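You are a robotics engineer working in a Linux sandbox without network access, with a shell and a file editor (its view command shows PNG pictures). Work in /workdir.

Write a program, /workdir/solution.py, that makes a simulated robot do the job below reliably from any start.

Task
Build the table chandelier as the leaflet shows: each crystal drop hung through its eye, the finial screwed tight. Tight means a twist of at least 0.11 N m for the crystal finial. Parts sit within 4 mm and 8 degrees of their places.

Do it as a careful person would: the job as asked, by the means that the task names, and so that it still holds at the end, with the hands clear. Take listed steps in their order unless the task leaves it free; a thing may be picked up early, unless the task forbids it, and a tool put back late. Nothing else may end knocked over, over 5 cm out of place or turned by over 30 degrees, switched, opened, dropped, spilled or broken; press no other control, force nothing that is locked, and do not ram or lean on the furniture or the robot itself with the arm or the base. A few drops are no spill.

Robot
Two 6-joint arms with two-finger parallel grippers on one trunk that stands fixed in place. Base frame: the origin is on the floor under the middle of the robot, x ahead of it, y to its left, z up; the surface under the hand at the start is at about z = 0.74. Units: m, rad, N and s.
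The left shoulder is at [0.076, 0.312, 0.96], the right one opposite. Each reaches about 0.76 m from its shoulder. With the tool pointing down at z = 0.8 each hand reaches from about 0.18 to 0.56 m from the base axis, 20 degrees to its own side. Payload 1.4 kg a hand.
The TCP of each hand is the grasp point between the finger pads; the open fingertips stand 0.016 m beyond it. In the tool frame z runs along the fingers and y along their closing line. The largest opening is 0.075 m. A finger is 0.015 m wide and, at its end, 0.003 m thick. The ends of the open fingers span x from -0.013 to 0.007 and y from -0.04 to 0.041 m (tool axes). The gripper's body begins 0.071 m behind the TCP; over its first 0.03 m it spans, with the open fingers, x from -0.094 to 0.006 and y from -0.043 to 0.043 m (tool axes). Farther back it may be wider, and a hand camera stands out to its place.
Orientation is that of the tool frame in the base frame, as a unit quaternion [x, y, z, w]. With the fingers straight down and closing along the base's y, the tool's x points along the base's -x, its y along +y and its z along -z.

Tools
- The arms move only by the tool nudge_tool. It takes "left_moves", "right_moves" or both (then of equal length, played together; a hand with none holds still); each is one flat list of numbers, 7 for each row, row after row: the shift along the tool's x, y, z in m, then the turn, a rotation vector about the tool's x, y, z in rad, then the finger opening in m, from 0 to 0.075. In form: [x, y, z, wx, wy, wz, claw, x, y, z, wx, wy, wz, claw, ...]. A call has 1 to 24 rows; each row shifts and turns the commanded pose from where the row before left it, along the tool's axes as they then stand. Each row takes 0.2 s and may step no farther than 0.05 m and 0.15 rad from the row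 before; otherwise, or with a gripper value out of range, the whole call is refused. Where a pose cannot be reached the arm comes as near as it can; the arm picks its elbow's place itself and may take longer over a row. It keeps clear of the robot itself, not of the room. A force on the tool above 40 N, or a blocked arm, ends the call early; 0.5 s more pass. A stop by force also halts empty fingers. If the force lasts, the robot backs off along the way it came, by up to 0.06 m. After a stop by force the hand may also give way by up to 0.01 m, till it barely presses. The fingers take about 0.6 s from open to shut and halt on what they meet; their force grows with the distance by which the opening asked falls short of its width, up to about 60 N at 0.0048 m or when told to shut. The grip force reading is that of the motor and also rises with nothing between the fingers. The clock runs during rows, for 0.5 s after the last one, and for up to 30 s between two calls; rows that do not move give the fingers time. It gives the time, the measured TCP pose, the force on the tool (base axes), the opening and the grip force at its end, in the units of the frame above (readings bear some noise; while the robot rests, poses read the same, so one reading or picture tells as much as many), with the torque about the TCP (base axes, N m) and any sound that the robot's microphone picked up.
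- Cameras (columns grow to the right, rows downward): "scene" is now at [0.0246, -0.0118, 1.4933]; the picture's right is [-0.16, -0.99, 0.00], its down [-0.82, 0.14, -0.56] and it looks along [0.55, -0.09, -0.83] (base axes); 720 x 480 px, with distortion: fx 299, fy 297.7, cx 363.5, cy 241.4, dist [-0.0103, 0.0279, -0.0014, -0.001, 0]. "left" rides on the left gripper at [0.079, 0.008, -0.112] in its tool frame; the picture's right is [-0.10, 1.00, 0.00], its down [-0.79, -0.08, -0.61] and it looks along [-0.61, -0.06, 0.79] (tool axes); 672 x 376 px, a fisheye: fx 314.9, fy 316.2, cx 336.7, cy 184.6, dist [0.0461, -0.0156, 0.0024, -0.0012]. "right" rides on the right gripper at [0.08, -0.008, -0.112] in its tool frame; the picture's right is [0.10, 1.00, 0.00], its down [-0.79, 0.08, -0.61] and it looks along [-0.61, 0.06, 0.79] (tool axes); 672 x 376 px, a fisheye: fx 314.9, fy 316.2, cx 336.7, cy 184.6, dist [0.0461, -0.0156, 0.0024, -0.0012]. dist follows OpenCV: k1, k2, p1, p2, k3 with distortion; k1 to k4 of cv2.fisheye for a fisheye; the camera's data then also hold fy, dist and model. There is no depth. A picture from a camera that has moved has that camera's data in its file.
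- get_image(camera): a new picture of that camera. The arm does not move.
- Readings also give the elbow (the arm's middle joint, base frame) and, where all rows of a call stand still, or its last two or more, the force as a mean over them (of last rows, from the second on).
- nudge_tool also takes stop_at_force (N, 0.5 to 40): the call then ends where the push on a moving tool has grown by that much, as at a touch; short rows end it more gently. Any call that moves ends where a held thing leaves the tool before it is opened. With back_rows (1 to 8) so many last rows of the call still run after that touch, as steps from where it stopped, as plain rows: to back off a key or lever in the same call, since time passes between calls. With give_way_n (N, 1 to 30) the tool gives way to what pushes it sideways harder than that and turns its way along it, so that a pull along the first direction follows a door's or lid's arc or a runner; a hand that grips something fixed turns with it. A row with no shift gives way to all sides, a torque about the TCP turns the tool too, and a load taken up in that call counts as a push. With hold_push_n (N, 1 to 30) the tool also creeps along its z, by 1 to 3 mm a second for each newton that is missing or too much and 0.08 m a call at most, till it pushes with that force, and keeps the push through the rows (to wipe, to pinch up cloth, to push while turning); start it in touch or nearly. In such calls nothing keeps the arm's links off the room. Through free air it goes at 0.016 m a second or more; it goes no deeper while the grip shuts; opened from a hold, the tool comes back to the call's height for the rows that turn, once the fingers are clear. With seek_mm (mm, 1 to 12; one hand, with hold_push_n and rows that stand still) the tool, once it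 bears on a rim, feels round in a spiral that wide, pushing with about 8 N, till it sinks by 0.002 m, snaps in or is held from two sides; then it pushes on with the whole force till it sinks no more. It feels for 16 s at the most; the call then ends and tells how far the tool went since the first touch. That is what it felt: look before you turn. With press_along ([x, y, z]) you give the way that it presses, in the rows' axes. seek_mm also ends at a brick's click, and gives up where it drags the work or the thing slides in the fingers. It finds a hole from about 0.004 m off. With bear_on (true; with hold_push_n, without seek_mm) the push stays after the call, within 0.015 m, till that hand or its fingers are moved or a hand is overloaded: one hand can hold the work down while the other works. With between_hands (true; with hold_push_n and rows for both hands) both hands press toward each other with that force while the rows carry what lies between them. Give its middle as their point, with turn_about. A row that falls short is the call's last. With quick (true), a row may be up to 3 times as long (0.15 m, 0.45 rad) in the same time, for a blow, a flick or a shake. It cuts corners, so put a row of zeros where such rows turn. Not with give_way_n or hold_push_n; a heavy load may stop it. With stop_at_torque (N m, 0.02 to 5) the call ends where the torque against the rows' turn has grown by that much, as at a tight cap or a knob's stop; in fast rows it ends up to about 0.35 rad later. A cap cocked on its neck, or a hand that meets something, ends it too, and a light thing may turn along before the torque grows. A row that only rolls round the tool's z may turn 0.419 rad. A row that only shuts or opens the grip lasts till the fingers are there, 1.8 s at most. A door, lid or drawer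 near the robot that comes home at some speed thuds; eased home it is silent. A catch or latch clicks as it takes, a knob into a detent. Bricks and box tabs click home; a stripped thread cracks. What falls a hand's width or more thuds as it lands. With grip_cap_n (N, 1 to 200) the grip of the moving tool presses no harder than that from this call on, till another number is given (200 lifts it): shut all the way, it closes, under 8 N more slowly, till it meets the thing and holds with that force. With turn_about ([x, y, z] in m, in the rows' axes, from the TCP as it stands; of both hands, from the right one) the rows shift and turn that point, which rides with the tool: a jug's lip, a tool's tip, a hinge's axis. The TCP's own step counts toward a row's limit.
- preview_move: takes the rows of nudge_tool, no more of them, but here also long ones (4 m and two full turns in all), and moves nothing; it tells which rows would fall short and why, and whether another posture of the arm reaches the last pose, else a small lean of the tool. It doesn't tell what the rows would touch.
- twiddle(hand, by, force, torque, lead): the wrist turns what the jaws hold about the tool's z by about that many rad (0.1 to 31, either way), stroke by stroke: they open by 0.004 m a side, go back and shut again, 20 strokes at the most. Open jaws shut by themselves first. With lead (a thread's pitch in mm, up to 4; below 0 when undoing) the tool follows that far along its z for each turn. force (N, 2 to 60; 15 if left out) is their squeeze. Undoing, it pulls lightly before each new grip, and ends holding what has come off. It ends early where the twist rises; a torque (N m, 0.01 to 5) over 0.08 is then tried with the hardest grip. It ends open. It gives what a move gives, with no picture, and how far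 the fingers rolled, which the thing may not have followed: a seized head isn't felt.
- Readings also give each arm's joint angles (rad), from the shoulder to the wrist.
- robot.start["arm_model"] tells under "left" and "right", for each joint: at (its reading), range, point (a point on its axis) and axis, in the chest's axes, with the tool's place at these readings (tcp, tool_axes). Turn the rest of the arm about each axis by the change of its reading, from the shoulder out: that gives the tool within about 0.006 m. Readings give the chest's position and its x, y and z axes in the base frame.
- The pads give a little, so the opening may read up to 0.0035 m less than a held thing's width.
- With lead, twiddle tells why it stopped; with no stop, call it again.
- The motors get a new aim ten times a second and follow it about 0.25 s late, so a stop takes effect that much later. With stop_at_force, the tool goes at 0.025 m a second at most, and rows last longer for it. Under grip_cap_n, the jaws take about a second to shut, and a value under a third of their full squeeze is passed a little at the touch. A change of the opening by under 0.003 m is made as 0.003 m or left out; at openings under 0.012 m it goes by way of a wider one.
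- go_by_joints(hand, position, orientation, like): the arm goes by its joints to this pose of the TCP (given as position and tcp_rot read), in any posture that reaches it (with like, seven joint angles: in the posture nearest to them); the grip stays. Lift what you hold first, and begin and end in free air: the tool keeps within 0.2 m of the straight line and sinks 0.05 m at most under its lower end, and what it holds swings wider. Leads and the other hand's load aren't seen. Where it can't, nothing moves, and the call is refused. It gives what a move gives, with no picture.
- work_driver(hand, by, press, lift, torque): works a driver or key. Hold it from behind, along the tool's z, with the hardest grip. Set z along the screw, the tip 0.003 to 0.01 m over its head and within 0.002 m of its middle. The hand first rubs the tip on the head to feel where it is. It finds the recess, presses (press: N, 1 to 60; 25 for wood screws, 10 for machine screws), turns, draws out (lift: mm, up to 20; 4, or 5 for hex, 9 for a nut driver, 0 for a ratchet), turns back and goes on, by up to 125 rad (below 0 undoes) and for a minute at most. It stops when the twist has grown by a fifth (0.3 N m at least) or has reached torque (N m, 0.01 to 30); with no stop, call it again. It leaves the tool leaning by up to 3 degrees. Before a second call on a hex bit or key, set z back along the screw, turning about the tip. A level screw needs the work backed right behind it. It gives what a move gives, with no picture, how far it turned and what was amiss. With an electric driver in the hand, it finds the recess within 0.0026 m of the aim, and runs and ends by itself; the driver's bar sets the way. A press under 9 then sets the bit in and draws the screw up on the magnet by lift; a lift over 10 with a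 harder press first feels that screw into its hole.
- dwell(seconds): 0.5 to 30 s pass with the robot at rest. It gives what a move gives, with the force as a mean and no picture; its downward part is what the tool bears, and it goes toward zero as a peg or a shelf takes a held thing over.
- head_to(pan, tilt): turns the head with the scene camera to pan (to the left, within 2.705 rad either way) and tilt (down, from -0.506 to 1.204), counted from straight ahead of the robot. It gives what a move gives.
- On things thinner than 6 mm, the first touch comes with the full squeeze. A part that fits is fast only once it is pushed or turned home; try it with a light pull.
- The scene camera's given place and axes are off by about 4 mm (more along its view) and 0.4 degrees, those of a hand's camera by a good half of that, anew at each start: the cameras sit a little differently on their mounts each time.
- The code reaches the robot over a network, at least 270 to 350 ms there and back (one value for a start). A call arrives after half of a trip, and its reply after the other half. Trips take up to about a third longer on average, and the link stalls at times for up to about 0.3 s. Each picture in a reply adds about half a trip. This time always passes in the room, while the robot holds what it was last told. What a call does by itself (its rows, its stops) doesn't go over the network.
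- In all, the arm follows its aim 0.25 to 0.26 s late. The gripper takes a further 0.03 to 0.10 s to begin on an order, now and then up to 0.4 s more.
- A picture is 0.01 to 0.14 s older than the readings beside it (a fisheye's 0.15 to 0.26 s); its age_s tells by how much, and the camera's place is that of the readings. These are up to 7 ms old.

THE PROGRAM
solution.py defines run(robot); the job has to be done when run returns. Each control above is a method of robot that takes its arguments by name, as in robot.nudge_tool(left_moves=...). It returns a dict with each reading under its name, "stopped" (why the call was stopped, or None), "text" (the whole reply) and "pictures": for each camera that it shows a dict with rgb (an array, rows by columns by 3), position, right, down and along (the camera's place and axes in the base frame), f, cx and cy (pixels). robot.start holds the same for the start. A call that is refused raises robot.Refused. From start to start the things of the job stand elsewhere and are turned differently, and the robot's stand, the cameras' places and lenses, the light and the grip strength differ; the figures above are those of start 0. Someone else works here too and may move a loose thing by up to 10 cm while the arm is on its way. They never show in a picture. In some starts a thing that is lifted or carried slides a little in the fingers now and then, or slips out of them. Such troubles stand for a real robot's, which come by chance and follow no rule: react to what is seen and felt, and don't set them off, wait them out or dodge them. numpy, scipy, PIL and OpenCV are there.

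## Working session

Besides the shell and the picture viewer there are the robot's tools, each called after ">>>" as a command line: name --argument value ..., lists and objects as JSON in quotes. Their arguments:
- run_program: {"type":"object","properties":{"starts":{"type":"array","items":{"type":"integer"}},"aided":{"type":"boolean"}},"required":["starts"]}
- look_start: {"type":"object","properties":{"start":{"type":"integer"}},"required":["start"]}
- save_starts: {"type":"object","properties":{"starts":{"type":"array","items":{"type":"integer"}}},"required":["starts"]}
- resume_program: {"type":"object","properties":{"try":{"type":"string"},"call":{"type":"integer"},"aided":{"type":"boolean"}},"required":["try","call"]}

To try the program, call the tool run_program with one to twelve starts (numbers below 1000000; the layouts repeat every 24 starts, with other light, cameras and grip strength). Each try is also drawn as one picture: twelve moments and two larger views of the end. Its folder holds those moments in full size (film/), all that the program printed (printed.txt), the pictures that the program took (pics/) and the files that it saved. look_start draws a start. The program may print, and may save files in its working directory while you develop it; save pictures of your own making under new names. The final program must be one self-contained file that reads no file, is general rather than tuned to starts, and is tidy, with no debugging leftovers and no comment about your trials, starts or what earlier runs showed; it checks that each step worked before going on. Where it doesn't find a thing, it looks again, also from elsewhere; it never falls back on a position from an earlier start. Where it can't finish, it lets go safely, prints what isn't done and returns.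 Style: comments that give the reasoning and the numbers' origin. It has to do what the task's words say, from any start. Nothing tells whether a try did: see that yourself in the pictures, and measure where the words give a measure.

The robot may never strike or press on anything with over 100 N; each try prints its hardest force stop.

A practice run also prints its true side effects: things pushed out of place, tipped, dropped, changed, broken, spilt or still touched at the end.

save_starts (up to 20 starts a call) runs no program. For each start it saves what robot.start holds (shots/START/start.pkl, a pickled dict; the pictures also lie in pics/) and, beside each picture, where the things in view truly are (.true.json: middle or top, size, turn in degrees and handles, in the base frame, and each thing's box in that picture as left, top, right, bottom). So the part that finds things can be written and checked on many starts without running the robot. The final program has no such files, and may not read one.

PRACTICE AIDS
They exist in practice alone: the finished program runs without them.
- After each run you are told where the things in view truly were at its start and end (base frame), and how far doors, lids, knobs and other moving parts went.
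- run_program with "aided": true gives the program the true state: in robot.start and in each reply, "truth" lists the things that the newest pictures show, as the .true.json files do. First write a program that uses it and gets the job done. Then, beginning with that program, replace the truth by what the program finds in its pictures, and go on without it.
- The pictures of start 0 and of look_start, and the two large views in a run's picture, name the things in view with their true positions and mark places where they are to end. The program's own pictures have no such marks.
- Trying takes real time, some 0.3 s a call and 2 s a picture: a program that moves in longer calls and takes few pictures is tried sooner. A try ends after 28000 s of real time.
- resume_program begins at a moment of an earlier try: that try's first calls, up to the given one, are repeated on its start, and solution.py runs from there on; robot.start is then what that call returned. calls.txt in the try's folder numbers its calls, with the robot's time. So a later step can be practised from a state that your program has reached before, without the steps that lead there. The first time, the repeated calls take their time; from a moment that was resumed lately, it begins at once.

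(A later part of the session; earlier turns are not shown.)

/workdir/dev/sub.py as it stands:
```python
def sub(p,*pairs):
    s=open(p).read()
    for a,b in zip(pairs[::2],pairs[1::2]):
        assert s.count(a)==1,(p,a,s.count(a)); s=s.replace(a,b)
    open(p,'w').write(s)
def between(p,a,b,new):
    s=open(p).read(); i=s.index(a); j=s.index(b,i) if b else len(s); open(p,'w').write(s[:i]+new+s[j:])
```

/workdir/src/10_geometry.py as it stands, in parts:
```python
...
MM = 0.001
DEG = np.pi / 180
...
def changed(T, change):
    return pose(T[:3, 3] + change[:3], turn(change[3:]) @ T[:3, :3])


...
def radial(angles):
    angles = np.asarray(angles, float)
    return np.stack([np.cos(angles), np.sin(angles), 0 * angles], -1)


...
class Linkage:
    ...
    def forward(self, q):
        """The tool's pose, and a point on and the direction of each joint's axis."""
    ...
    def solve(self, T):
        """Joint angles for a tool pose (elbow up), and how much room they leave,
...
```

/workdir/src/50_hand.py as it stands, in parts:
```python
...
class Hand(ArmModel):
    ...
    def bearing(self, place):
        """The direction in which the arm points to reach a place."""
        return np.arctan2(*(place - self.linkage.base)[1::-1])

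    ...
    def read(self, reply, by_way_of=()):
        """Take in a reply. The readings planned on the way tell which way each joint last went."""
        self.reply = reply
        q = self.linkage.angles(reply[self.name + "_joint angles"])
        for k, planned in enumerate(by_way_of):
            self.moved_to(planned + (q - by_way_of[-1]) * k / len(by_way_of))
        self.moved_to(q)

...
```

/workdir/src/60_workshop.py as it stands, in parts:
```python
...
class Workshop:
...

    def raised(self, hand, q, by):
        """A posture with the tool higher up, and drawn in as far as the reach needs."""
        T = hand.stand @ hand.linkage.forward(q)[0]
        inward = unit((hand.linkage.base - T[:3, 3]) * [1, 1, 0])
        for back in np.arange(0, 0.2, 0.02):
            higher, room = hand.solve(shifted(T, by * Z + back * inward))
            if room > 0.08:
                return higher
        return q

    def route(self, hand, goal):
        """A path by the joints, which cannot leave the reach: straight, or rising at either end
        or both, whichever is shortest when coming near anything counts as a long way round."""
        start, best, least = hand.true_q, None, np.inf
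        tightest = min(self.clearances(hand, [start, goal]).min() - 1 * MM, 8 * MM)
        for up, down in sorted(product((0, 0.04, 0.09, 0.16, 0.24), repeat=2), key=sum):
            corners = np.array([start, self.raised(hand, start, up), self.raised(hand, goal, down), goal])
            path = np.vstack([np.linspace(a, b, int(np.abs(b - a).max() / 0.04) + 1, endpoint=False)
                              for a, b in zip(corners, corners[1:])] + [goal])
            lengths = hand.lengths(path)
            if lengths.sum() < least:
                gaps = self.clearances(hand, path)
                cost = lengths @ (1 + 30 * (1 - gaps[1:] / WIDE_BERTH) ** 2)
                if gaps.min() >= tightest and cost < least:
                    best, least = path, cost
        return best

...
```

```bash
cd /workdir && cat src/80_job.py; cat dev/debug.py dev/build.sh dev/x0.py dev/x1.py
```

```text
# ---------------------------------------------------------------------------
# The job, step by step as in the leaflet.
# ---------------------------------------------------------------------------

SPACER_BOTTOM = COLLAR_TOP + HUB_HEIGHT
SMALL_STAR_BOTTOM = SPACER_BOTTOM + SPACER_HEIGHT
FINIAL_HOME = SMALL_STAR_BOTTOM + HUB_HEIGHT + SLEEVE_END       # the middle of its ball, over the foot's underside
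THREAD_TRAVEL, THREAD_PITCH = 6.5 * MM, 1.25 * MM
# The task asks for 0.11 N m. The wrist's reading scatters by 0.04, and at about
# 0.25 the foot turns on the table, which keeps the thread from being overdone.
TIGHT = 0.17


class Job(Handler):
    ATTEMPTS = 8

    def __init__(self, robot):
        super().__init__(robot)
        self.tight = False

    def places_for_foot(self):
        """Free places on the table, those best in both arms' reach first."""
        places = grid((0.15, 0.25), 10 * MM) + [self.table_edge + 0.22, 0, TABLE]
        free = np.ones(len(places), bool)
        for thing in self.placed([self.foot, *self.riders(self.foot), *self.riders(self.rack)]):
            # The foot has to be clear of the mat, and the large star with a hand at it of all else.
            room = 0.072 if thing is self.mat or thing.place[2] > TABLE + 5 * MM and self.on_mat(thing.place, 0) else 0.115
            free &= thing.parts[0].distance(carry(inverse(thing.pose), places)) > room
        places = places[free]
        if not len(places):
            raise Trouble("there is no free place for the foot")
        strain = [norm((places - hand.linkage.base)[:, :2]) / reach for hand, reach in ((self.right, 0.42), (self.left, 0.48))]
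        return places[np.argsort(np.max(strain, axis=0))]

    def tend_foot(self):
        """Know the foot's pose, and have it where both arms reach all of the chandelier."""
        far = norm((self.foot.place - self.right.linkage.base)[:2]) - norm((self.foot.place - self.left.linkage.base)[:2])
        hand = self.left if self.right.load or far > 0.15 and not self.left.load else self.right
        self.engage(hand)
        if self.large_star.base is self.foot:
            self.examine(hand, self.large_star, self.foot)
        else:
            self.measure_stem(hand)
        place = self.places_for_foot()[0]
        if norm((self.foot.place - place)[:2]) > 25 * MM and self.spacer.base is None:
            self.move_foot(hand, place)
        self.foot_ready = True

    def move_foot(self, hand, place):
        """Carry the foot by its stem, just above the table. It is turned so that the stem will hide no eye from the left arm."""
        foot, start, options = self.foot, self.foot.pose, []
        for first, last, pitch in product(range(4), range(4), range(30, 71, 5)):
            grip = spin(first * np.pi / 2) @ STEM_HOLD.grip(pitch * DEG)
            goal = standing(place, self.left.bearing(place) + 18 * DEG + last * np.pi / 2)
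            back = -0.05 * (start @ grip)[:3, 2]
            poses = [shifted(start @ grip, 0.02 * Z), shifted(start @ grip, back), goal @ grip]
            swing = abs(wrap(yaw_of(goal) - yaw_of(start)))
            options.append((self.ease(hand, poses, foot) - 0.01 * abs(pitch - 45) - 0.25 * swing, grip, back, goal))
        _, grip, back, goal = max(options, key=lambda option: option[0])
        self.take(hand, foot, grip, back)
        start = foot.pose
        for lift in mm(10, 25, 45, 80):
            path = hand.line(shifted(start @ grip, lift * Z), shifted(goal @ grip, lift * Z))
            if path is not None and self.clearances(hand, path).min() > 4 * MM:
                break
        else:
            raise Trouble("there is no free way for the foot")
        hand.slide(shifted(start @ grip, lift * Z), 0.01)
        hand.settle(shifted(start @ grip, lift * Z), 2 * MM)
        hand.slide(shifted(goal @ grip, lift * Z))
        hand.settle(shifted(goal @ grip, lift * Z), 2 * MM)
        hand.slide(shifted(goal @ grip, -2 * MM * Z), 0.01, learn=False)
        self.release_foot(hand)
        self.confirm(hand, foot)

    def release_foot(self, hand):
        """Without the lead for its weight, the arm lets the foot sink onto the table."""
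        hand.drive.bear(0)
        hand.rest()
        self.relocate(self.foot, standing(np.r_[hand.held[:2, 3], TABLE], yaw_of(hand.held)), on_table(3, 1.5))
        self.let_go(hand, -0.05 * hand.tool[:3, 2])

    def stack(self, hand, thing, bottom, tip):
        """Put a star or the spacer over the stem, so that its underside rests at this height."""
        if thing.lies and not hand.load:
            self.stand_up(hand, thing)
        depths = np.array([STEM_TOP, THREAD_START, STEM_SHOULDER - 8 * MM, bottom]) - bottom
        guides = [self.foot] if thing is self.large_star else [self.large_star, self.foot]
        self.install(hand, thing, Fitting(self.foot, [pose((bottom - tip) * Z)], tip * Z, depths, guides, (20, 30, 35, 40, 45, 50)))
        if thing is self.spacer:
            self.foot.parts = foot_parts(with_stem=False)

    def hang(self, hand, drop, colour, star):
        if not any(other.seat is not None for other in self.riders(star)):
            self.examine(hand, star, self.foot)
        taken = [other.seat[:3, 3] for other in self.drops[colour] if other.seat is not None]
        places = [eye + (EYE_TOP + BEAD_RISE) * Z for eye in EYES[colour]]
        seats = [pose(place) for place in places if all(norm(place - other) > 10 * MM for other in taken)]
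        depth = DROP_REACH[colour] - BEAD_RISE
        self.install(hand, drop, Fitting(star, seats, -DROP_REACH[colour] * Z, [depth, depth - 11 * MM, 0], [star, self.foot],
                                         (20, 30, 10, 40, 50, 60), short=1.5 * MM))

    def crown(self, hand, finial):
        """Set the finial on the thread's end and screw it down."""
        if finial.seat is None:
            if finial.lies and not hand.load:
                self.stand_up(hand, finial)
            start = FINIAL_HOME + THREAD_TRAVEL
            fitting = Fitting(self.foot, [pose(start * Z)], -SLEEVE_END * Z, [STEM_TOP + SLEEVE_END - start],
                              [self.small_star, self.foot], (15, 20, 10, 25, 30, 35, 40, 50))
            self.bring(hand, finial, fitting)
            self.find_thread(hand, fitting)
            self.release(hand, fitting)
        self.screw(hand, finial)

    @staticmethod
    def find_thread(hand, fitting):
        """The thread's end enters the finial by only 3 mm, which is too little to see. So the sleeve's rim is first
        set on it on purpose, to feel that height, and then places near the middle are tried until it sinks further."""
        def touch(forward, sideways):
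            middle = fitting.goal(hand, 0)
            aim = shifted(middle, turn(heading_of(middle)[0] * Z) @ mm(forward, sideways, 0))
            if hand.tool[2, 3] < aim[2, 3] + 8 * MM:
                hand.slide(shifted(hand.tool, 8 * MM * Z), 0.025)
            hand.settle(shifted(aim, 8 * MM * Z), 0.8 * MM, fitting.point(hand), upright=0.3)
            hand.slide(shifted(aim, -2 * MM * Z), 0.01, learn=False)
            return -hand.miss(middle, fitting.point(hand))[2]

        rim = touch(-1.5, 6)
        # The first aims lie short, as the hand swings forward by some 1.5 mm on its way down.
        if not any(touch(*aim) < rim - 2.2 * MM for aim in ((-1.5, 0), (-2.5, -1), (-2.5, 1), (-1, -2), (-1, 2), (0.5, 0))):
            raise Trouble("the finial does not find the thread")

    def screw(self, hand, finial):
        """Stroke by stroke the hand swings round the stem's axis, which works at any pitch of the tool. It
        turns clockwise in steps of 20 degrees, pressing lightly, and feels the twist after each."""
        def height():
            return (finial.place - self.foot.place)[2] - FINIAL_HOME

        def at(yaw, above):
            return standing(carry(self.foot.pose, (FINIAL_HOME + above) * Z), yaw) @ grip

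        def swing(start, end, above, speed):
            yaws = np.linspace(start, end, int(abs(end - start) / (5 * DEG)) + 2)
            hand.run(np.array([hand.solve(at(yaw, above))[0] for yaw in yaws]), speed, learn=False)

        def twist():
            z = hand.tool[:3, 2]
            return np.dot(hand.reply[hand.name + "_torque"], z) / z[2]

        ahead, options = hand.bearing(self.foot.place), []
        for pitch in range(10, 51, 5):
            grip = FINIAL_HOLD.grip(pitch * DEG)
            yaws = [yaw for yaw in ahead + np.arange(80, -81, -20) * DEG
                    if self.ease(hand, [at(yaw, 0), at(yaw, THREAD_TRAVEL)], finial) > 0.25]
            if len(yaws) > 1 and self.ease(hand, [at(ahead, 40 * MM)], finial) > 0.1:
                options.append((len(yaws) - pitch / 4, grip, yaws))
        if not options:
            raise Trouble(f"the {hand.name} hand has no room to turn the finial")
        _, grip, yaws = max(options, key=lambda option: option[0])
        hand.set_claw(FINIAL_HOLD.opening)
        self.visit(hand, lambda: at(ahead, 40 * MM), [finial, self.small_star])
        hand.safe_height = at(ahead, 40 * MM)[2, 3]
        hand.settle(at(ahead, 40 * MM), 2.5 * MM)
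        hand.slide(at(ahead, height()))
        yaw, turned = ahead, 0
        while not self.tight:
            if turned > 2 * np.pi * (THREAD_TRAVEL / THREAD_PITCH + 3):
                raise Trouble("the finial does not get tight")
            swing(yaw, yaws[0], height(), 0.15)
            self.expect(hand, finial, self.small_star)
            hand.settle(at(yaws[0], height()), 1 * MM)
            self.grasp(hand, finial)
            yaw, firm = yaws[0], 0
            while firm < 3 and yaw > yaws[-1] + 1e-6:
                # A high reading has to last through two more short steps.
                step = 4 * DEG if firm else min(20 * DEG, yaw - yaws[-1])
                swing(yaw, yaw - step, height() - 3 * MM, 0.08)
                yaw, firm = yaw - step, (firm + 1) * (twist() > TIGHT)
            self.tight, turned = firm == 3, turned + yaws[0] - yaw
            sunk = np.clip(THREAD_PITCH * (yaws[0] - yaw) / (2 * np.pi), 0, max(height(), 0))
            finial.guess = shifted(finial.guess, -sunk * Z)
            finial.shake(spread((0.1, 0.1, 0.4), 0))
            hand.rest()
            hand.set_claw(FINIAL_HOLD.opening)
        swing(yaw, ahead, height(), 0.15)
        hand.slide(at(ahead, 40 * MM))
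        hand.safe_height = 0.0
        self.shake(self.foot, on_table(1, 10))
        self.examine(hand, finial, self.small_star)
        if height() > 2.5 * MM:
            self.tight = False
            raise Trouble("the finial is stiff but not down")

    def withdraw(self, hand):
        """After a trouble: stop pressing, learn whether the load is still there, and rise out of harm's way."""
        hand.anchor()
        load = hand.load
        if load and not load.thing.hold.fits(hand.opening):
            self.relocate(load.thing, standing(np.r_[hand.held[:2, 3], TABLE], yaw_of(hand.held)), on_table(30, 10))
            load.thing.lost, hand.load = True, None
        elif load and load.thing is self.foot:
            self.release_foot(hand)
        hand.drive.bear(hand.load.weight if hand.load else 0)
        if not hand.load and hand.claw == 0:
            hand.set_claw(min(hand.opening + 14 * MM, hand.OPEN))
        rise = hand.safe_height - hand.tool[2, 3]
        if rise > 0:
            path = hand.line(hand.tool, shifted(hand.tool, rise * Z))
            hand.run(np.linspace(hand.true_q, self.raised(hand, hand.true_q, rise), 10) if path is None else path, 0.03, learn=False)
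        hand.safe_height = 0.0

    def prepare(self, hand):
        """Before each attempt at a step: find whatever is lost, and see to the foot."""
        if any(thing.lost for thing in self.things):
            scene = self.survey()
            for thing in self.things:
                if thing.lost:
                    self.find(self.left if thing.hold is BEAD_HOLD else self.right, thing, scene)
        if not self.foot_ready:
            self.tend_foot()
        self.engage(hand)

    def persist(self, step, hand, thing, *more):
        """Try a step until it has worked."""
        trouble = missed = None
        for _ in range(self.ATTEMPTS):
            try:
                if trouble:
                    self.withdraw(self.left)
                    self.withdraw(self.right)
                self.prepare(hand)
                return step(hand, thing, *more)
            except (Trouble, self.robot.Refused) as new:
                trouble = new
                print(f"Trouble with the {thing.name}: {trouble}")
            if isinstance(trouble, Lost):
                # First it is taken that what the thing rests on was moved, then that it has come off.
                if trouble.thing is missed:
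                    missed.base = missed.seat = None
                missed = trouble.thing
                missed.root.lost = True
            elif isinstance(trouble, Missed) and trouble.thing.base is None:
                trouble.thing.lost = True
        raise Trouble(f"the {thing.name} could not be put in place")

    def build(self):
        left, right = self.left, self.right
        left.anchor()
        right.anchor()
        self.persist(self.stack, right, self.large_star, COLLAR_TOP, 0)
        for colour in ("pink", "clear"):
            for drop in self.drops[colour]:
                self.persist(self.hang, left, drop, colour, self.large_star)
        self.persist(self.stack, right, self.spacer, SPACER_BOTTOM, -SPACER_HEIGHT / 2)
        self.persist(self.stack, right, self.small_star, SMALL_STAR_BOTTOM, 0)
        for drop in self.drops["purple"]:
            self.persist(self.hang, left, drop, "purple", self.small_star)
        self.persist(self.crown, right, self.finial)

    def leave(self, hand):
        """Put down what the hand still holds, and take the hand clear of the table."""
        self.withdraw(hand)
        if hand.load:
            thing, R = hand.load.thing, hand.held[:3, :3]
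            self.set_down(hand, [resting(thing, R, place) for place in self.free_places(hand, 0.03)])
        self.park(hand)


def run(robot):
    job = Job(robot)
    try:
        job.build()
    except (Trouble, robot.Refused) as trouble:
        print(f"Gave up: {trouble}")
    for hand in (job.left, job.right):
        try:
            job.leave(hand)
        except (Trouble, robot.Refused) as trouble:
            print(f"The {hand.name} hand could not leave: {trouble}")
    undone = [f"the {thing.name} is not in place" for thing in job.things
              if thing.hold and thing is not job.foot and thing.seat is None] + ["the finial is not tight"] * (not job.tight)
    print("Not done: " + "; ".join(undone) if undone else "The chandelier is built.")

# ======================= dev only =======================
import sys,pickle,time,traceback,os
np.set_printoptions(linewidth=250,suppress=True,precision=1)
class Counting:
    def __init__(s,robot,n=0): s.r=robot; s.n=n; s.start=robot.start; s.Refused=robot.Refused; s.t=robot.start.get('t',0); s.truth=robot.start.get('truth'); s.pics=0; s.replies=[]
    def __getattr__(s,name):
        f=getattr(s.r,name)
        def g(**k):
            r=f(**k); s.n+=1; s.t=r.get('t',s.t)
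            if r.get('truth'): s.truth=r['truth']
            if name=='get_image': s.pics+=1; s.last_pic='%03d_%s'%(s.n,k['camera'])
            else: s.replies.append((s.n,name,k,{a:b for a,b in r.items() if a not in('text','pictures','truth')}))
            extra=[l for l in r.get('text','').split('\n') if l and not l.startswith(('t:','left_','right_','chest','head','truth')) and 'joints allow' not in l]
            if r.get('stopped') or (extra and name!='get_image'): note('  !',name,r.get('stopped'),' | '.join(extra)[:400])
            return r
        return g
ROB=None; JOB=None; CMDS=[]; FITS=[]
def note(*a): print('%4d %6.1f'%(ROB.n,ROB.t),*a,flush=True)
def wrap_(cls,name,after=None,before=None):
    f=getattr(cls,name)
    def g(s,*a,**k):
        b=before(s,*a,**k) if before else None
        r=f(s,*a,**k)
        if after: after(s,r,b,*a,**k)
        return r
    setattr(cls,name,g)
def _follow(s,r,b,path,*a,**k):
    T=s.stand@s.linkage.forward(path[-1])[0]; d=change_between(T,s.tool); zt=s.tool[:3,2]
    CMDS.append((ROB.n,s.name,path,s.true_q,s.q.copy(),s.linkage.solve(s.command)[0],s.drive.values.copy(),getattr(s,'_used',0),s.load.thing.name if s.load else None,s.reply[s.name+'_wrist_force'],s.reply[s.name+'_torque']))
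    note('  mv',s.name[0],len(path),'at',(T[:3,3]*1e3).round(),(np.array(heading_of(T))/DEG).round(),'err',d[:3]*1e3,d[3:]/DEG,'dq',((s.true_q-path[-1])*1e3).round(),'b',(s.drive.values[:6]*1e3).round(),'f',(s.drive.values[6:12]*1e3).round(),'w %.2f'%s.drive.values[12],'tw %.2f'%(np.dot(s.reply[s.name+'_torque'],zt)/zt[2]))
wrap_(Hand,'follow',_follow)
wrap_(Hand,'set_claw',lambda s,r,b,*a,**k:note('  claw',s.name[0],a,'->',s.opening,s.reply[s.name+'_gripper_force']))
wrap_(Job,'plan',lambda s,r,b,hand,thing,*a,**k:note('plan',thing.name,r is not None and (np.array(heading_of(thing.pose@r))/DEG).round(),'cpu %.0f'%time.process_time()))
def _step(s,r,b,step,hand,thing,*a):
    tr(thing.name.split()[0] if thing.hold is not BEAD_HOLD else 'star'); checkpoint(s,'%d'%ROB.n); note('DONE',thing.name)
wrap_(Job,'persist',_step)
wrap_(Job,'withdraw',None,lambda s,hand:note('WITHDRAW',hand.name,hand.load and hand.load.thing.name,hand.opening))
wrap_(Job,'survey',lambda s,r,b:note('SURVEY',s.table_edge,[(t.name,(t.place*1e3).round().tolist(),round(yaw_of(t.pose)/DEG)) for t in s.placed() if 'drop' not in t.name]))
wrap_(Job,'measure_stem',lambda s,r,b,h:(note('STEM %.1f'%(yaw_of(s.foot.pose)/DEG)),tr('foot')))
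wrap_(Job,'study',lambda s,r,b,h,t,p:(note('STUDY',t.name,p*1e3,r,t.place*1e3,'tilt %.0f dir %.0f'%(tilt_of(t.pose)/DEG,np.arctan2(t.pose[1,2],t.pose[0,2])/DEG),'share %.2f'%LAST[0]),tr(t.name.split()[0])))
LAST=[0]; _bm=Seeker.best_match
def _best_match(s,pictures,parts,place):
    r=_bm(s,pictures,parts,place); LAST[0]=float(r is not None)
    pickle.dump(([{k:(v.astype(np.uint8) if k=='rgb' else v) for k,v in p.__dict__.items() if k not in('fields','measures')} for p in pictures],parts,place,(LAST[0],pose(place) if r is None else r)),open('study_%d.pkl'%ROB.n,'wb')); return r
Seeker.best_match=_best_match
real_run=run
wrap_(Hand,'slide',lambda s,r,b,*a,**k:(ROB.get_image(camera=s.name) if k.get('learn') is False and SNAPS else None))
SNAPS=False
def tr(*names):
    for n in names: note('   truth',[(t['name'][:6],(np.array(t['centre'])*1e3).round().astype(int).tolist(),t['yaw'],t['tilt']) for t in truth_of(n)])
_locate=locate
def locate(picture,parts,expected,doubt,*a,**k):
    f=_locate(picture,parts,expected,doubt,*a,**k); d=change_between(expected,f.pose)
    fr=sys._getframe(1); name=getattr(fr.f_locals.get('thing'),'name',fr.f_code.co_name)
    note('  see',ROB.last_pic,name,'%.2f %d/%d'%(f.share,f.count,len(f.outline.points)),'sd',np.sqrt(np.diag(doubt))[:3]*1e3,'d',d[:3]*1e3,d[3:]/DEG)
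    if len(f.outline.points): FITS.append((ROB.last_pic,name,f.share,picture.project(f.outline.at(f.pose)[0]).astype(np.float16),picture.project(f.outline.at(expected)[0]).astype(np.float16)))
    return f
def _inhand(s,r,b,hand,*a,**k):
    t=truth_of(hand.load.thing.name.split()[0]) if hand.load else None
    if t:
        t=min(t,key=lambda t:norm(np.array(t['centre'])-hand.held[:3,3]))
        note('   inhand',t['name'][:8],carry(inverse(hand.tool),t['centre'])*1e3,'tilt',t['tilt'],'believed',hand.load.grip[:3,3]*1e3,'tilt %.1f'%(tilt_of(hand.held)/DEG),'open',hand.opening)
wrap_(Job,'see_load',_inhand)
def truth_of(name): return [t for t in (ROB.truth or []) if name in t['name']]
def checkpoint(job,tag):
    for o in (job,job.left,job.right): o.robot=None
    pickle.dump((job,ROB.n),open('ck_%s.pkl'%tag,'wb'))
    for o in (job,job.left,job.right): o.robot=ROB
    note('== checkpoint',tag)
class _U(pickle.Unpickler):
    def find_class(s,m,n): return globals()[n] if n in globals() and isinstance(globals()[n],type) and not m.startswith(('numpy','scipy')) else super().find_class(m,n)
def restore(path):
    global JOB
    job,n=_U(open(path,'rb')).load(); ROB.n=n
    for o in (job,job.left,job.right): o.robot=ROB
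    JOB=relink(job); return job
def relink(job):
    for t in job.things:
        if t.hold: t.hold={'foot':STEM_HOLD,'large star':LARGE_STAR_HOLD,'small star':SMALL_STAR_HOLD,'spacer':SPACER_HOLD,'finial':FINIAL_HOLD}.get(t.name,BEAD_HOLD)
    return job
def run(robot):
    global ROB
    import types
    m=sys.modules.setdefault(Job.__module__,types.ModuleType(Job.__module__))
    for k,v in list(globals().items()):
        if isinstance(v,type): setattr(m,k,v)
    sys.stdout=open('out.txt','w'); ROB=Counting(robot); t0=time.time(); end='ok'
    try: experiment(ROB)
    except Exception as e: traceback.print_exc(file=sys.stdout); end=repr(e)
    finally:
        pickle.dump(dict(cmds=CMDS,fits=FITS,replies=ROB.replies),open('dbg.pkl','wb')); sys.stdout.flush(); sys.stdout=sys.__stdout__
        print(*[l[:110] for l in open('out.txt') if l.startswith(('Trouble','Gave','Not done','The '))][:12],sep='',end='')
        print('END',end,'calls',ROB.n,'pics',ROB.pics,'t',ROB.t,'cpu %.0f'%time.process_time())
#!/bin/bash
# build.sh [experiment.py] : dev build with logging; no argument: the clean program
cd /workdir
if [ -z "$1" ]; then cat src/*.py > solution.py; else cat src/*.py dev/debug.py dev/$1 > solution.py; fi
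python -m pyflakes solution.py 2>/dev/null | head; python -m py_compile solution.py
def experiment(robot): real_run(robot)
def experiment(robot):
    job=restore('/workdir/runs/028_start27/ck_192.pkl')
    try: job.hang(job.left,job.drops['pink'][2],'pink',job.large_star)
    except Trouble: traceback.print_exc(file=sys.stdout)
    checkpoint(job,'fail')
```

```bash
cd /workdir && cat dev/lib.py dev/r1.py dev/sub.py dev/lg.sh dev/v.py dev/st.py; ls runs | tail -30; ls runs/028_start27
```

```text
import glob,pickle,sys,time,json,os
if os.path.exists('/workdir/view/a.png'): os.remove('/workdir/view/a.png')
for f in sorted(glob.glob('/workdir/src/[0-9]*.py')): exec(compile(open(f).read(),f,'exec'))
np.set_printoptions(linewidth=200,suppress=True,precision=2)
def load(run):
    L=pickle.load(open(f'/workdir/runs/{run}/log.pkl','rb')); out=[]; last=None; truth=None; hist=[]
    for name,k,r in L:
        if 'left_position' in r: last=r; hist.append(r)
        if name=='get_image':
            c=k['camera']
            if c=='scene' and truth is None: truth=r.get('truth')
            out.append(dict(cam=c,p=r['pictures'][c],r=last,truth=r.get('truth'),hist=hist)); hist=[]
    return L[0][2],out,truth
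def draw(pic,items,box=None,scale=3,label='',gamma=0.7):
    """items: (outline, pose, colour)"""
    im=(255*(pic.rgb/255)**gamma).astype(np.uint8)[...,::-1]
    pts=[pic.project(o.at(T)[0]) if hasattr(o,'at') else pic.project(carry(T,o)) for o,T,c in items]
    H,W=im.shape[:2]
    if box is None:
        a=np.vstack(pts); a=a[(a[:,0]>0)&(a[:,0]<W)&(a[:,1]>0)&(a[:,1]<H)]
        box=(0,0,W,H) if not len(a) else (max(0,int(a[:,0].min())-15),max(0,int(a[:,1].min())-15),min(W,int(a[:,0].max())+15),min(H,int(a[:,1].max())+15))
    x0,y0,x1,y1=box
    if scale>20: scale=scale/max(x1-x0,y1-y0)
    im=cv2.resize(np.ascontiguousarray(im[y0:y1,x0:x1]),None,fx=scale,fy=scale,interpolation=cv2.INTER_CUBIC)
    for p,(o,T,c) in zip(pts,items):
        ok=pic.look_up(pic.clear,p)
        for (u,v),k in zip((p-[x0,y0]+0.5)*scale-0.5,ok):
            cv2.circle(im,(int(u*8),int(v*8)),8,c if k else (128,128,128),-1,cv2.LINE_AA,3)
    if pic.fisheye: im=im[::-1,::-1].copy()
    cv2.putText(im,label,(4,16),0,0.5,(0,255,255),1)
    return im
def sheet(ims,cols,out='/workdir/view/a.png'):
    H=max(i.shape[0] for i in ims);W=max(i.shape[1] for i in ims)
    ims=[cv2.copyMakeBorder(i,0,H-i.shape[0],0,W-i.shape[1],0) for i in ims]
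    while len(ims)%cols: ims.append(np.zeros_like(ims[0]))
    cv2.imwrite(out,np.vstack([np.hstack(ims[i:i+cols]) for i in range(0,len(ims),cols)]))
COL=[(200,0,0),(0,140,255),(0,160,0),(0,0,220),(180,0,180),(0,180,180),(90,90,90),(0,0,0)]
class Plot:
    def __init__(s,xr,yr,title='',size=(320,260),gx=10,gy=10):
        s.im=np.full((size[1],size[0],3),255,np.uint8); s.xr,s.yr,s.size=xr,yr,size
        for x in np.arange(np.ceil(xr[0]/gx)*gx,xr[1],gx): cv2.line(s.im,s.p(x,yr[0]),s.p(x,yr[1]),(120,)*3 if abs(x)<1e-9 else (225,)*3)
        for y in np.arange(np.ceil(yr[0]/gy)*gy,yr[1],gy): cv2.line(s.im,s.p(xr[0],y),s.p(xr[1],y),(120,)*3 if abs(y)<1e-9 else (225,)*3)
        cv2.rectangle(s.im,(0,0),(size[0]-1,size[1]-1),(0,0,0)); cv2.putText(s.im,title,(4,14),0,0.45,(0,0,0),1)
    def p(s,x,y): return (int(np.clip((x-s.xr[0])/(s.xr[1]-s.xr[0]),0.005,0.995)*s.size[0]),int(np.clip((s.yr[1]-y)/(s.yr[1]-s.yr[0]),0.005,0.995)*s.size[1]))
    def dot(s,x,y,c=0,r=2): cv2.circle(s.im,s.p(x,y),r,COL[c%8],-1,cv2.LINE_AA)
    def line(s,xs,ys,c=0):
        for k in range(len(xs)-1): cv2.line(s.im,s.p(xs[k],ys[k]),s.p(xs[k+1],ys[k+1]),COL[c%8],1,cv2.LINE_AA)
class _U(pickle.Unpickler):
    def find_class(s,m,n): return globals()[n] if n in globals() and isinstance(globals()[n],type) and not m.startswith(('numpy','scipy')) else super().find_class(m,n)
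def ck(run,tag): return relink(_U(open(f'/workdir/runs/{run}/ck_{tag}.pkl','rb')).load()[0])
def relink(job):
    for t in job.things:
        if t.hold: t.hold={'foot':STEM_HOLD,'large star':LARGE_STAR_HOLD,'small star':SMALL_STAR_HOLD,'spacer':SPACER_HOLD,'finial':FINIAL_HOLD}.get(t.name,BEAD_HOLD)
    return job

exec(open('/workdir/dev/lib.py').read())
job=ck('028_start27','192'); hand=job.left; drop=job.drops['pink'][2]; star=job.large_star; colour='pink'
taken = [o.seat[:3, 3] for o in job.drops[colour] if o.seat is not None]
places = [eye + (EYE_TOP + BEAD_RISE) * Z for eye in EYES[colour]]
seats = [pose(place) for place in places if all(norm(place - other) > 10 * MM for other in taken)]
depth = DROP_REACH[colour] - BEAD_RISE
F=Fitting(star, seats, -DROP_REACH[colour] * Z, [depth, depth - 11 * MM, 0], [star, job.foot],(20, 30, 10, 40, 50, 60), short=1.5 * MM)
grip=job.plan(hand,drop,F.pitches,depth+.015,F.targets,F.rise)
T0=shifted(drop.pose@grip,(depth+.015)*Z); q,room=hand.solve(T0); hand.q=q-hand.errors(q,hand.last_way); print(hand.tool[:3,3],room)
drop.parts=drop_parts('pink',True); hand.load=Load([drop],drop.parts,inverse(grip)); hand.reply=dict(hand.reply,left_gripper_width=0.0164)

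G0=hand.held.copy(); rng=np.random.default_rng(0)
for k in range(14):
    hand.load.grip=inverse(hand.tool)@changed(G0,np.r_[rng.normal(0,0.0004,3),np.array([-1,-1.4,0])*DEG+rng.normal(0,0.3*DEG,3)])
    sc,T=job.best_turn(hand,drop,F.targets,inverse(hand.load.grip),F.rise); F.seat=inverse(star.pose)@T; G=F.goal(hand,F.rise)
    goal,room=hand.solve(G); print('%.2f'%sc,G[:3,3],np.array(heading_of(G))/DEG,'%.2f'%room,job.clearances(hand,[hand.true_q,goal])*1e3,job.route(hand,goal) is not None)
start=hand.true_q
for up,down in [(0,0),(0.04,0.04),(0.09,0.09)]:
    corners = np.array([start, job.raised(hand, start, up), job.raised(hand, goal, down), goal])
    path = np.vstack([np.linspace(a, b, int(np.abs(b - a).max() / 0.04) + 1, endpoint=False) for a, b in zip(corners, corners[1:])] + [goal])
    c=job.clearances(hand,path); k=c.argmin(); T=hand.linkage.forward(path[k])[0]
    print(up,down,(c*1e3).round().astype(int)[::3],T[:3,3],np.array(heading_of(T))/DEG,path[k])
print(start,goal)
def sub(p,*pairs):
    s=open(p).read()
    for a,b in zip(pairs[::2],pairs[1::2]):
        assert s.count(a)==1,(p,a,s.count(a)); s=s.replace(a,b)
    open(p,'w').write(s)
def between(p,a,b,new):
    s=open(p).read(); i=s.index(a); j=s.index(b,i) if b else len(s); open(p,'w').write(s[:i]+new+s[j:])
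#!/bin/bash
# lg.sh run from to : compact log
awk -v a=$2 -v b=$3 '($1+0>=a && $1+0<=b) || ($1+0==0 && last>=a && last<=b) {print} {if($1+0>0) last=$1+0}' /workdir/runs/$1/out.txt | grep -v "joints allow" | sed -E "s/ +/ /g; s/\[ /[/g; s/\. / /g; s/\.\]/]/g; s/ \]/]/g; s/-0 /0 /g" | if [ -z "$4" ]; then sed -E "s/ dq .* w / w /"; else cat; fi | cut -c1-${W:-200}
# v.py run n1 n2 ... [s=scale] [c=cols] [b=x0,y0,x1,y1 (upright)] [o=0 no overlay]
import sys,glob,pickle,cv2,numpy as np
import os
if os.path.exists('/workdir/view/a.png'): os.remove('/workdir/view/a.png')
run=sys.argv[1]; opt=dict(a.split('=') for a in sys.argv[2:] if '=' in a); ns=[int(a) for a in sys.argv[2:] if '=' not in a]
S=float(opt.get('s',1.5)); F=pickle.load(open(f'/workdir/runs/{run}/dbg.pkl','rb'))['fits']; ims=[]
files=[f for f in sorted(glob.glob(f'/workdir/runs/{run}/pics/*.png'),key=lambda f:int(f.split('/')[-1].split('_')[0])) if not f.split('/')[-1].startswith('000')]
calls=[int(l.split()[0]) for l in open(f'/workdir/runs/{run}/calls.txt') if 'get_image' in l]
idx=dict(zip(calls[::-1],files[::-1]))
for n in ns:
    f=[idx[n]] if n in idx else []
    if not f: print('no',n); continue
    f=f[-1]; im=cv2.imread(f); im=(255*(im/255)**float(opt.get('g',0.75))).astype(np.uint8); H,W=im.shape[:2]; hand='scene' not in f
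    if hand: im=im[::-1,::-1].copy()
    b=[int(x) for x in opt['b'].split(',')] if 'b' in opt else [0,0,W,H]
    im=cv2.resize(im[b[1]:b[3],b[0]:b[2]],None,fx=S,fy=S,interpolation=cv2.INTER_CUBIC)
    if opt.get('o','1')!='0':
        for name,thing,share,p,e in F:
            if int(name.split('_')[0])==n:
                p=p.astype(float); p=np.array([W-1,H-1])-p if hand else p
                for u,v in (p-b[:2]+0.5)*S-0.5: cv2.circle(im,(int(u*8),int(v*8)),6,(0,255,0) if share>0.6 else (0,0,255),-1,cv2.LINE_AA,3)
    cv2.putText(im,str(n),(4,16),0,0.6,(0,255,255),2); ims.append(im)
cols=int(opt.get('c',2)); H=max(i.shape[0] for i in ims);W=max(i.shape[1] for i in ims)
ims=[cv2.copyMakeBorder(i,0,H-i.shape[0],0,W-i.shape[1],0) for i in ims]
while len(ims)%cols: ims.append(np.zeros_like(ims[0]))
cv2.imwrite('/workdir/view/a.png',np.vstack([np.hstack(ims[i:i+cols]) for i in range(0,len(ims),cols)]))
# statistics over run logs: st.py 026 028 ...
import sys,glob,re,numpy as np,collections
np.set_printoptions(linewidth=200,suppress=True,precision=2)
num=lambda s:[float(x) for x in re.findall(r'-?\d+\.?\d*',s)]
for r in sys.argv[1:]:
  for f in sorted(glob.glob(f'/workdir/runs/{r}*/out.txt')):
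    L=open(f).read().split('\n'); name=f.split('/')[-2]; out=[]; thing=''
    for l in L:
        if ' plan ' in l: thing=' '.join(l.split()[3:5])[:9]
        m=re.search(r'see (\d+)_\w+ see_load (\S+) (\d+)/(\d+) sd .*? d (.*)',l)
        if m:
            d=np.array(num(m[5]))
            if float(m[2])<0.55 or np.abs(d[:3]).max()>2.0 or np.abs(d[3:]).max()>3.5: out.append(f'{m[1]} {thing} {m[2]} {d}')
        if '  ! ' in l: out.append(l.strip()[:100])
    tw=[(l.split()[0],num(l.split('tw')[1])[0]) for l in L if ' mv r' in l and ' tw ' in l]
    k=[i for i,(n,t) in enumerate(tw) if t>0.14]
    print(name,'| tw>0.14:',' '.join('%s:%.2f'%tw[i] for i in k[-9:]))
    for o in out[:8]: print('     ',o)
015_start8
016_start4
017_start4
018_start4
019_start1
019_start17
019_start2
019_start4
019_start5
019_start8
020_start8
021_start8
022_start8
023_start8
024_start8
025_start8
026_start0
026_start1
026_start19
026_start4
026_start6
026_start8
027_start4
028_start27
028_start28
028_start30
028_start35
028_start41
028_start45
029_start27
calls.txt
ck_127.pkl
ck_171.pkl
ck_192.pkl
dbg.pkl
film
film.png
out.txt
pics
printed.txt
solution.py
study_26.pkl
```

View /workdir/start0/pics/000_scene.png

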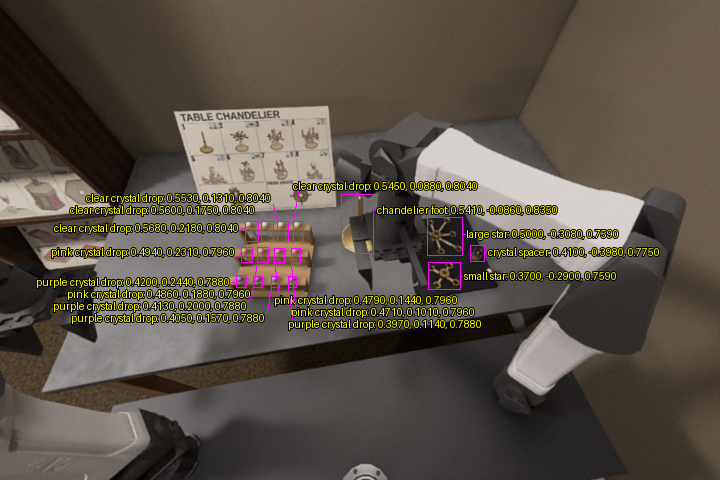

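```bash
cd /workdir && python - <<'E'
exec(open('dev/sub.py').read())
between('src/60_workshop.py','    def raised(','    def route(','''    def raised(self, hand, q, by):
        """A posture with the tool higher up. High up the wrist cannot point straight
        down, so the tool leans forward, or else is drawn in, as far as the reach needs."""
        T = hand.stand @ hand.linkage.forward(q)[0]
        outward = radial(hand.bearing(T[:3, 3]))
        for back, lean in sorted(product(np.arange(0, 0.2, 0.02), (0, 12, 24, 36)), key=lambda way: way[0] + way[1] * 1.5 * MM):
            higher, room = hand.solve(changed(T, np.r_[by * Z - back * outward, lean * DEG * np.cross(outward, Z)]))
            if room > 0.08:
                return higher
        return q

''')
E
python dev/r1.py
```

```text
[0.49 0.2  0.9 ] 0.4889019706816522
0.76 [ 0.27 -0.04  0.94] [-132.51    8.2 ] 0.32 [15.27 23.53] True
0.77 [ 0.27 -0.04  0.94] [-132.42    8.06] 0.33 [14.75 23.53] True
0.79 [ 0.27 -0.04  0.94] [-132.31    8.12] 0.32 [14.52 23.53] True
0.78 [ 0.37 -0.02  0.94] [-32.5    8.24] 0.27 [14.96 23.58] True
0.79 [ 0.27 -0.04  0.94] [-132.48    8.13] 0.32 [14.73 23.53] True
0.80 [ 0.27 -0.04  0.94] [-132.51    8.45] 0.32 [14.94 23.53] True
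0.78 [ 0.37 -0.02  0.94] [-32.85   8.08] 0.27 [15.33 23.58] True
0.75 [ 0.37 -0.02  0.94] [-32.99   8.7 ] 0.28 [15.11 23.58] True
0.76 [ 0.27 -0.04  0.94] [-142.61    8.25] 0.31 [15.16 23.48] True
0.78 [ 0.27 -0.04  0.94] [-132.2     8.06] 0.31 [15.19 23.53] True
0.75 [ 0.27 -0.04  0.94] [-132.33    8.4 ] 0.33 [15.71 23.53] True
0.75 [ 0.27 -0.04  0.94] [-142.62    8.18] 0.32 [15.28 23.48] True
0.75 [ 0.27 -0.04  0.93] [-142.69    8.05] 0.31 [15.76 23.48] True
0.75 [ 0.27 -0.04  0.94] [-142.08    8.19] 0.31 [15.09 23.48] True
0 0 [15 17 21 25 28 30 30 16 12 14  0 16 23] [ 0.3  -0.01  0.93] [-123.72    8.2 ] [-0.96  0.49  1.39  1.2   1.7   1.19]
0.04 0.04 [15 30 30 30 30 30 30 30 30 30 27  6 23 30 30] [ 0.3  -0.01  0.97] [-123.72    8.2 ] [-0.96  0.49  1.23  1.36  1.7   1.19]
0.09 0.09 [15 30 30 30 30 30 30 30 30 30 30 30 30 23 27 30 30] [0.47 0.2  0.9 ] [-16.76   9.62] [-0.24  0.65  1.28  1.05  1.59  0.05]
[-0.24  0.65  1.28  1.05  1.59  0.05] [-1.09  0.46  1.41  1.23  1.72  1.39]
```

```bash
cd /workdir && python dev/v.py 026_start0 314 319 s=2 c=1 b=130,60,560,330; W=230 dev/lg.sh 026_start0 300 335
```

```text
 300 681.2 mv l 3 at [274 -89 857] [-84 19] err [0.9 -2 2.4] [-0.2 -0.3 -0] w 0.15 tw -0.03
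 302 683.4 claw l (0.0294,) -> 0.0296 0.0
 303 686.2 mv l 7 at [275 -91 905] [-84 19] err [0.8 -1.1 -0.3] [-0.1 -0.1 -0.1] w 0.00 tw -0.00
 304 686.2 see 304_left large star 0.77 30/173 sd [0.8 0.9 0.8] d [-0.7 -0.8 0.4] [-0.1 -0.1 2.2]
 304 686.2 see 304_left foot 0.73 40/133 sd [0.6 0.7 0.5] d [0.1 0.7 -0.2] [0 0.1 0.2]
 304 686.2 see 304_left clear drop 1.00 32/32 sd [0.8 0.8 0.7] d [0.6 -0.2 0.1] [0 0 -0.3]
 304 686.2 truth [('large ', [318, -27, 844], 57.0, 0), ('small ', [370, -290, 759], -45.0, 0)]
 304 686.2 == checkpoint 304
 304 686.2 DONE clear drop
 305 692.7 mv l 17 at [437 222 1000] [-29 11] err [-0.9 -0.9 -0.3] [0 -0.1 -0.2] w 0.00 tw -0.01
 306 697.3 mv l 16 at [220 530 1000] [45 0] err [-2.5 -1.9 -0.5] [-0.2 -0.2 -0.2] w 0.00 tw -0.01
 306 697.3 plan spacer [-20 20] cpu 54
 307 698.9 claw r (0.043000000000000003,) -> 0.0428 0.0
 308 702.8 mv r 11 at [406 -400 829] [-20 20] err [0.1 1 -1] [0.2 0 0.2] w 0.00 tw -0.02
 309 702.8 see 309_right spacer 0.72 55/76 sd [1 0.8 0.8] d [-0.7 -1 -0.2] [-0.1 0.1 -0.2]
 310 706.1 mv r 7 at [406 -400 784] [-20 20] err [-0.2 0 0.3] [0.1 -0.1 0.2] w 0.00 tw 0.01
 311 706.1 see 311_right spacer 0.78 76/97 sd [0.8 0.6 0.7] d [0 0.5 0] [0 0 0.1]
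 312 708.9 claw r (0, 25) -> 0.0279 21.8
 313 712.7 mv r 12 at [405 -399 819] [-20 20] err [0.3 -0.1 0.8] [0 -0.1 -0] w 0.45 tw 0.02
 314 712.7 see 314_right see_load 0.85 52/98 sd [1 0.6 1] d [-2.6 0.4 -4.2] [0.6 0.7 0]
 314 712.7 inhand crystal [0.3 2.2 15] tilt 1 believed [4.6 -0.5 13.2] tilt 0.9 open 0.0276
 315 718.2 mv r 16 at [428 -176 935] [17 21] err [1.2 0 2.7] [0 -0.2 -0.1] w 0.45 tw 0.04
 316 722.6 mv r 15 at [316 -29 993] [47 21] err [0.6 1.3 1.7] [0.3 -0.2 -0.1] w 0.45 tw 0.02
 317 722.6 see 317_right foot 0.93 26/41 sd [1.2 1.2 0.9] d [0.6 1.3 0.7] [0.1 -0.1 -0]
 317 722.6 see 317_right large star 0.85 22/81 sd [0.6 0.7 0.7] d [0.2 0.5 0.4] [0.1 0 -0.2]
 318 724.9 mv r 2 at [316 -29 977] [46 21] err [-0.3 -0.3 -0.3] [-0.1 0.1 0] w 0.45 tw 0.02
 319 724.9 see 319_right foot 1.00 19/61 sd [0.7 0.7 0.7] d [0 0 -0] [0 0 -0.1]
 319 724.9 see 319_right large star 0.82 32/120 sd [0.6 0.6 0.7] d [-0.2 0 0] [-0.1 0 0]
 319 724.9 see 319_right see_load 0.45 27/98 sd [0.8 0.8 1] d [0.7 -2 -1.5] [-2.1 1.9 -0]
 319 724.9 inhand crystal [-1.1 1 15.2] tilt 1 believed [2.2 -1.8 11.2] tilt 2.3 open 0.0276
 320 727.3 mv r 2 at [314 -29 970] [46 21] err [0.3 0.4 0.6] [0 0 0.1] w 0.45 tw -0.04
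 321 731.6 mv r 14 at [314 -29 955] [46 23] err [0 0.3 1.4] [0 0 0] w 0.45 tw -0.01
 322 735.6 mv r 13 at [314 -29 941] [46 23] err [0 -1.5 -0.9] [-0.3 0 -0.2] w 0.45 tw 0.04
 323 740.4 mv r 17 at [314 -29 887] [46 23] err [-0.6 -1.7 5.4] [-0.3 0.1 -0.1] w 0.45 tw -0.04
 324 742.6 mv r 4 at [314 -29 885] [46 23] err [-0.8 -1.1 6.8] [-0.3 0 -0] w 0.45 tw 0.00
 326 744.8 claw r (0.043000000000000003,) -> 0.0426 0.0
 327 747.6 mv r 7 at [313 -31 937] [46 22] err [0.3 0.1 2.3] [0 -0.1 0.1] w 0.00 tw 0.05
 328 747.6 see 328_right large star 0.77 34/45 sd [0.9 0.9 0.9] d [-0.6 1 0.4] [0.1 0 0.1]
 328 747.6 see 328_right foot 0.45 20/49 sd [0.6 0.6 0.6] d [0.5 -0.4 0.1] [0 0 -0]
 328 747.6 see 328_right spacer 0.65 42/65 sd [0.8 0.8 0.7] d [-0.2 -0.2 -0.1] [0 0.2 -0]
 328 747.6 truth [('crysta', [318, -26, 878], -28.0, 0)]
 328 747.6 == checkpoint 328
 328 747.6 DONE spacer
 328 747.6 plan small star [15 20] cpu 56
 329 749.2 claw r (0.0394,) -> 0.0396 0.0
 330 754.0 mv r 15 at [366 -293 819] [15 20] err [-0.9 1 -0.5] [-0.4 0.2 -0.4] w 0.00 tw -0.04
 331 754.0 see 331_right small star 0.70 152/217 sd [1.1 0.7 0.7] d [0.3 0.2 0.6] [0 -0.1 0]
 332 757.4 mv r 7 at [365 -293 774] [15 20] err [-1.8 -0.9 -0.5] [-0.1 0.3 -0] w 0.00 tw -0.04
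 333 757.4 see 333_right small star 0.61 128/246 sd [0.9 0.5 0.6] d [-0.9 -0.6 -0.2] [0 0.1 -0]
 334 759.9 mv r 2 at [365 -293 774] [14 20] err [-0.2 -0.1 -0] [0 0.1 0] w 0.00 tw -0.00
 335 761.9 claw r (0, 35) -> 0.0257 34.6
```

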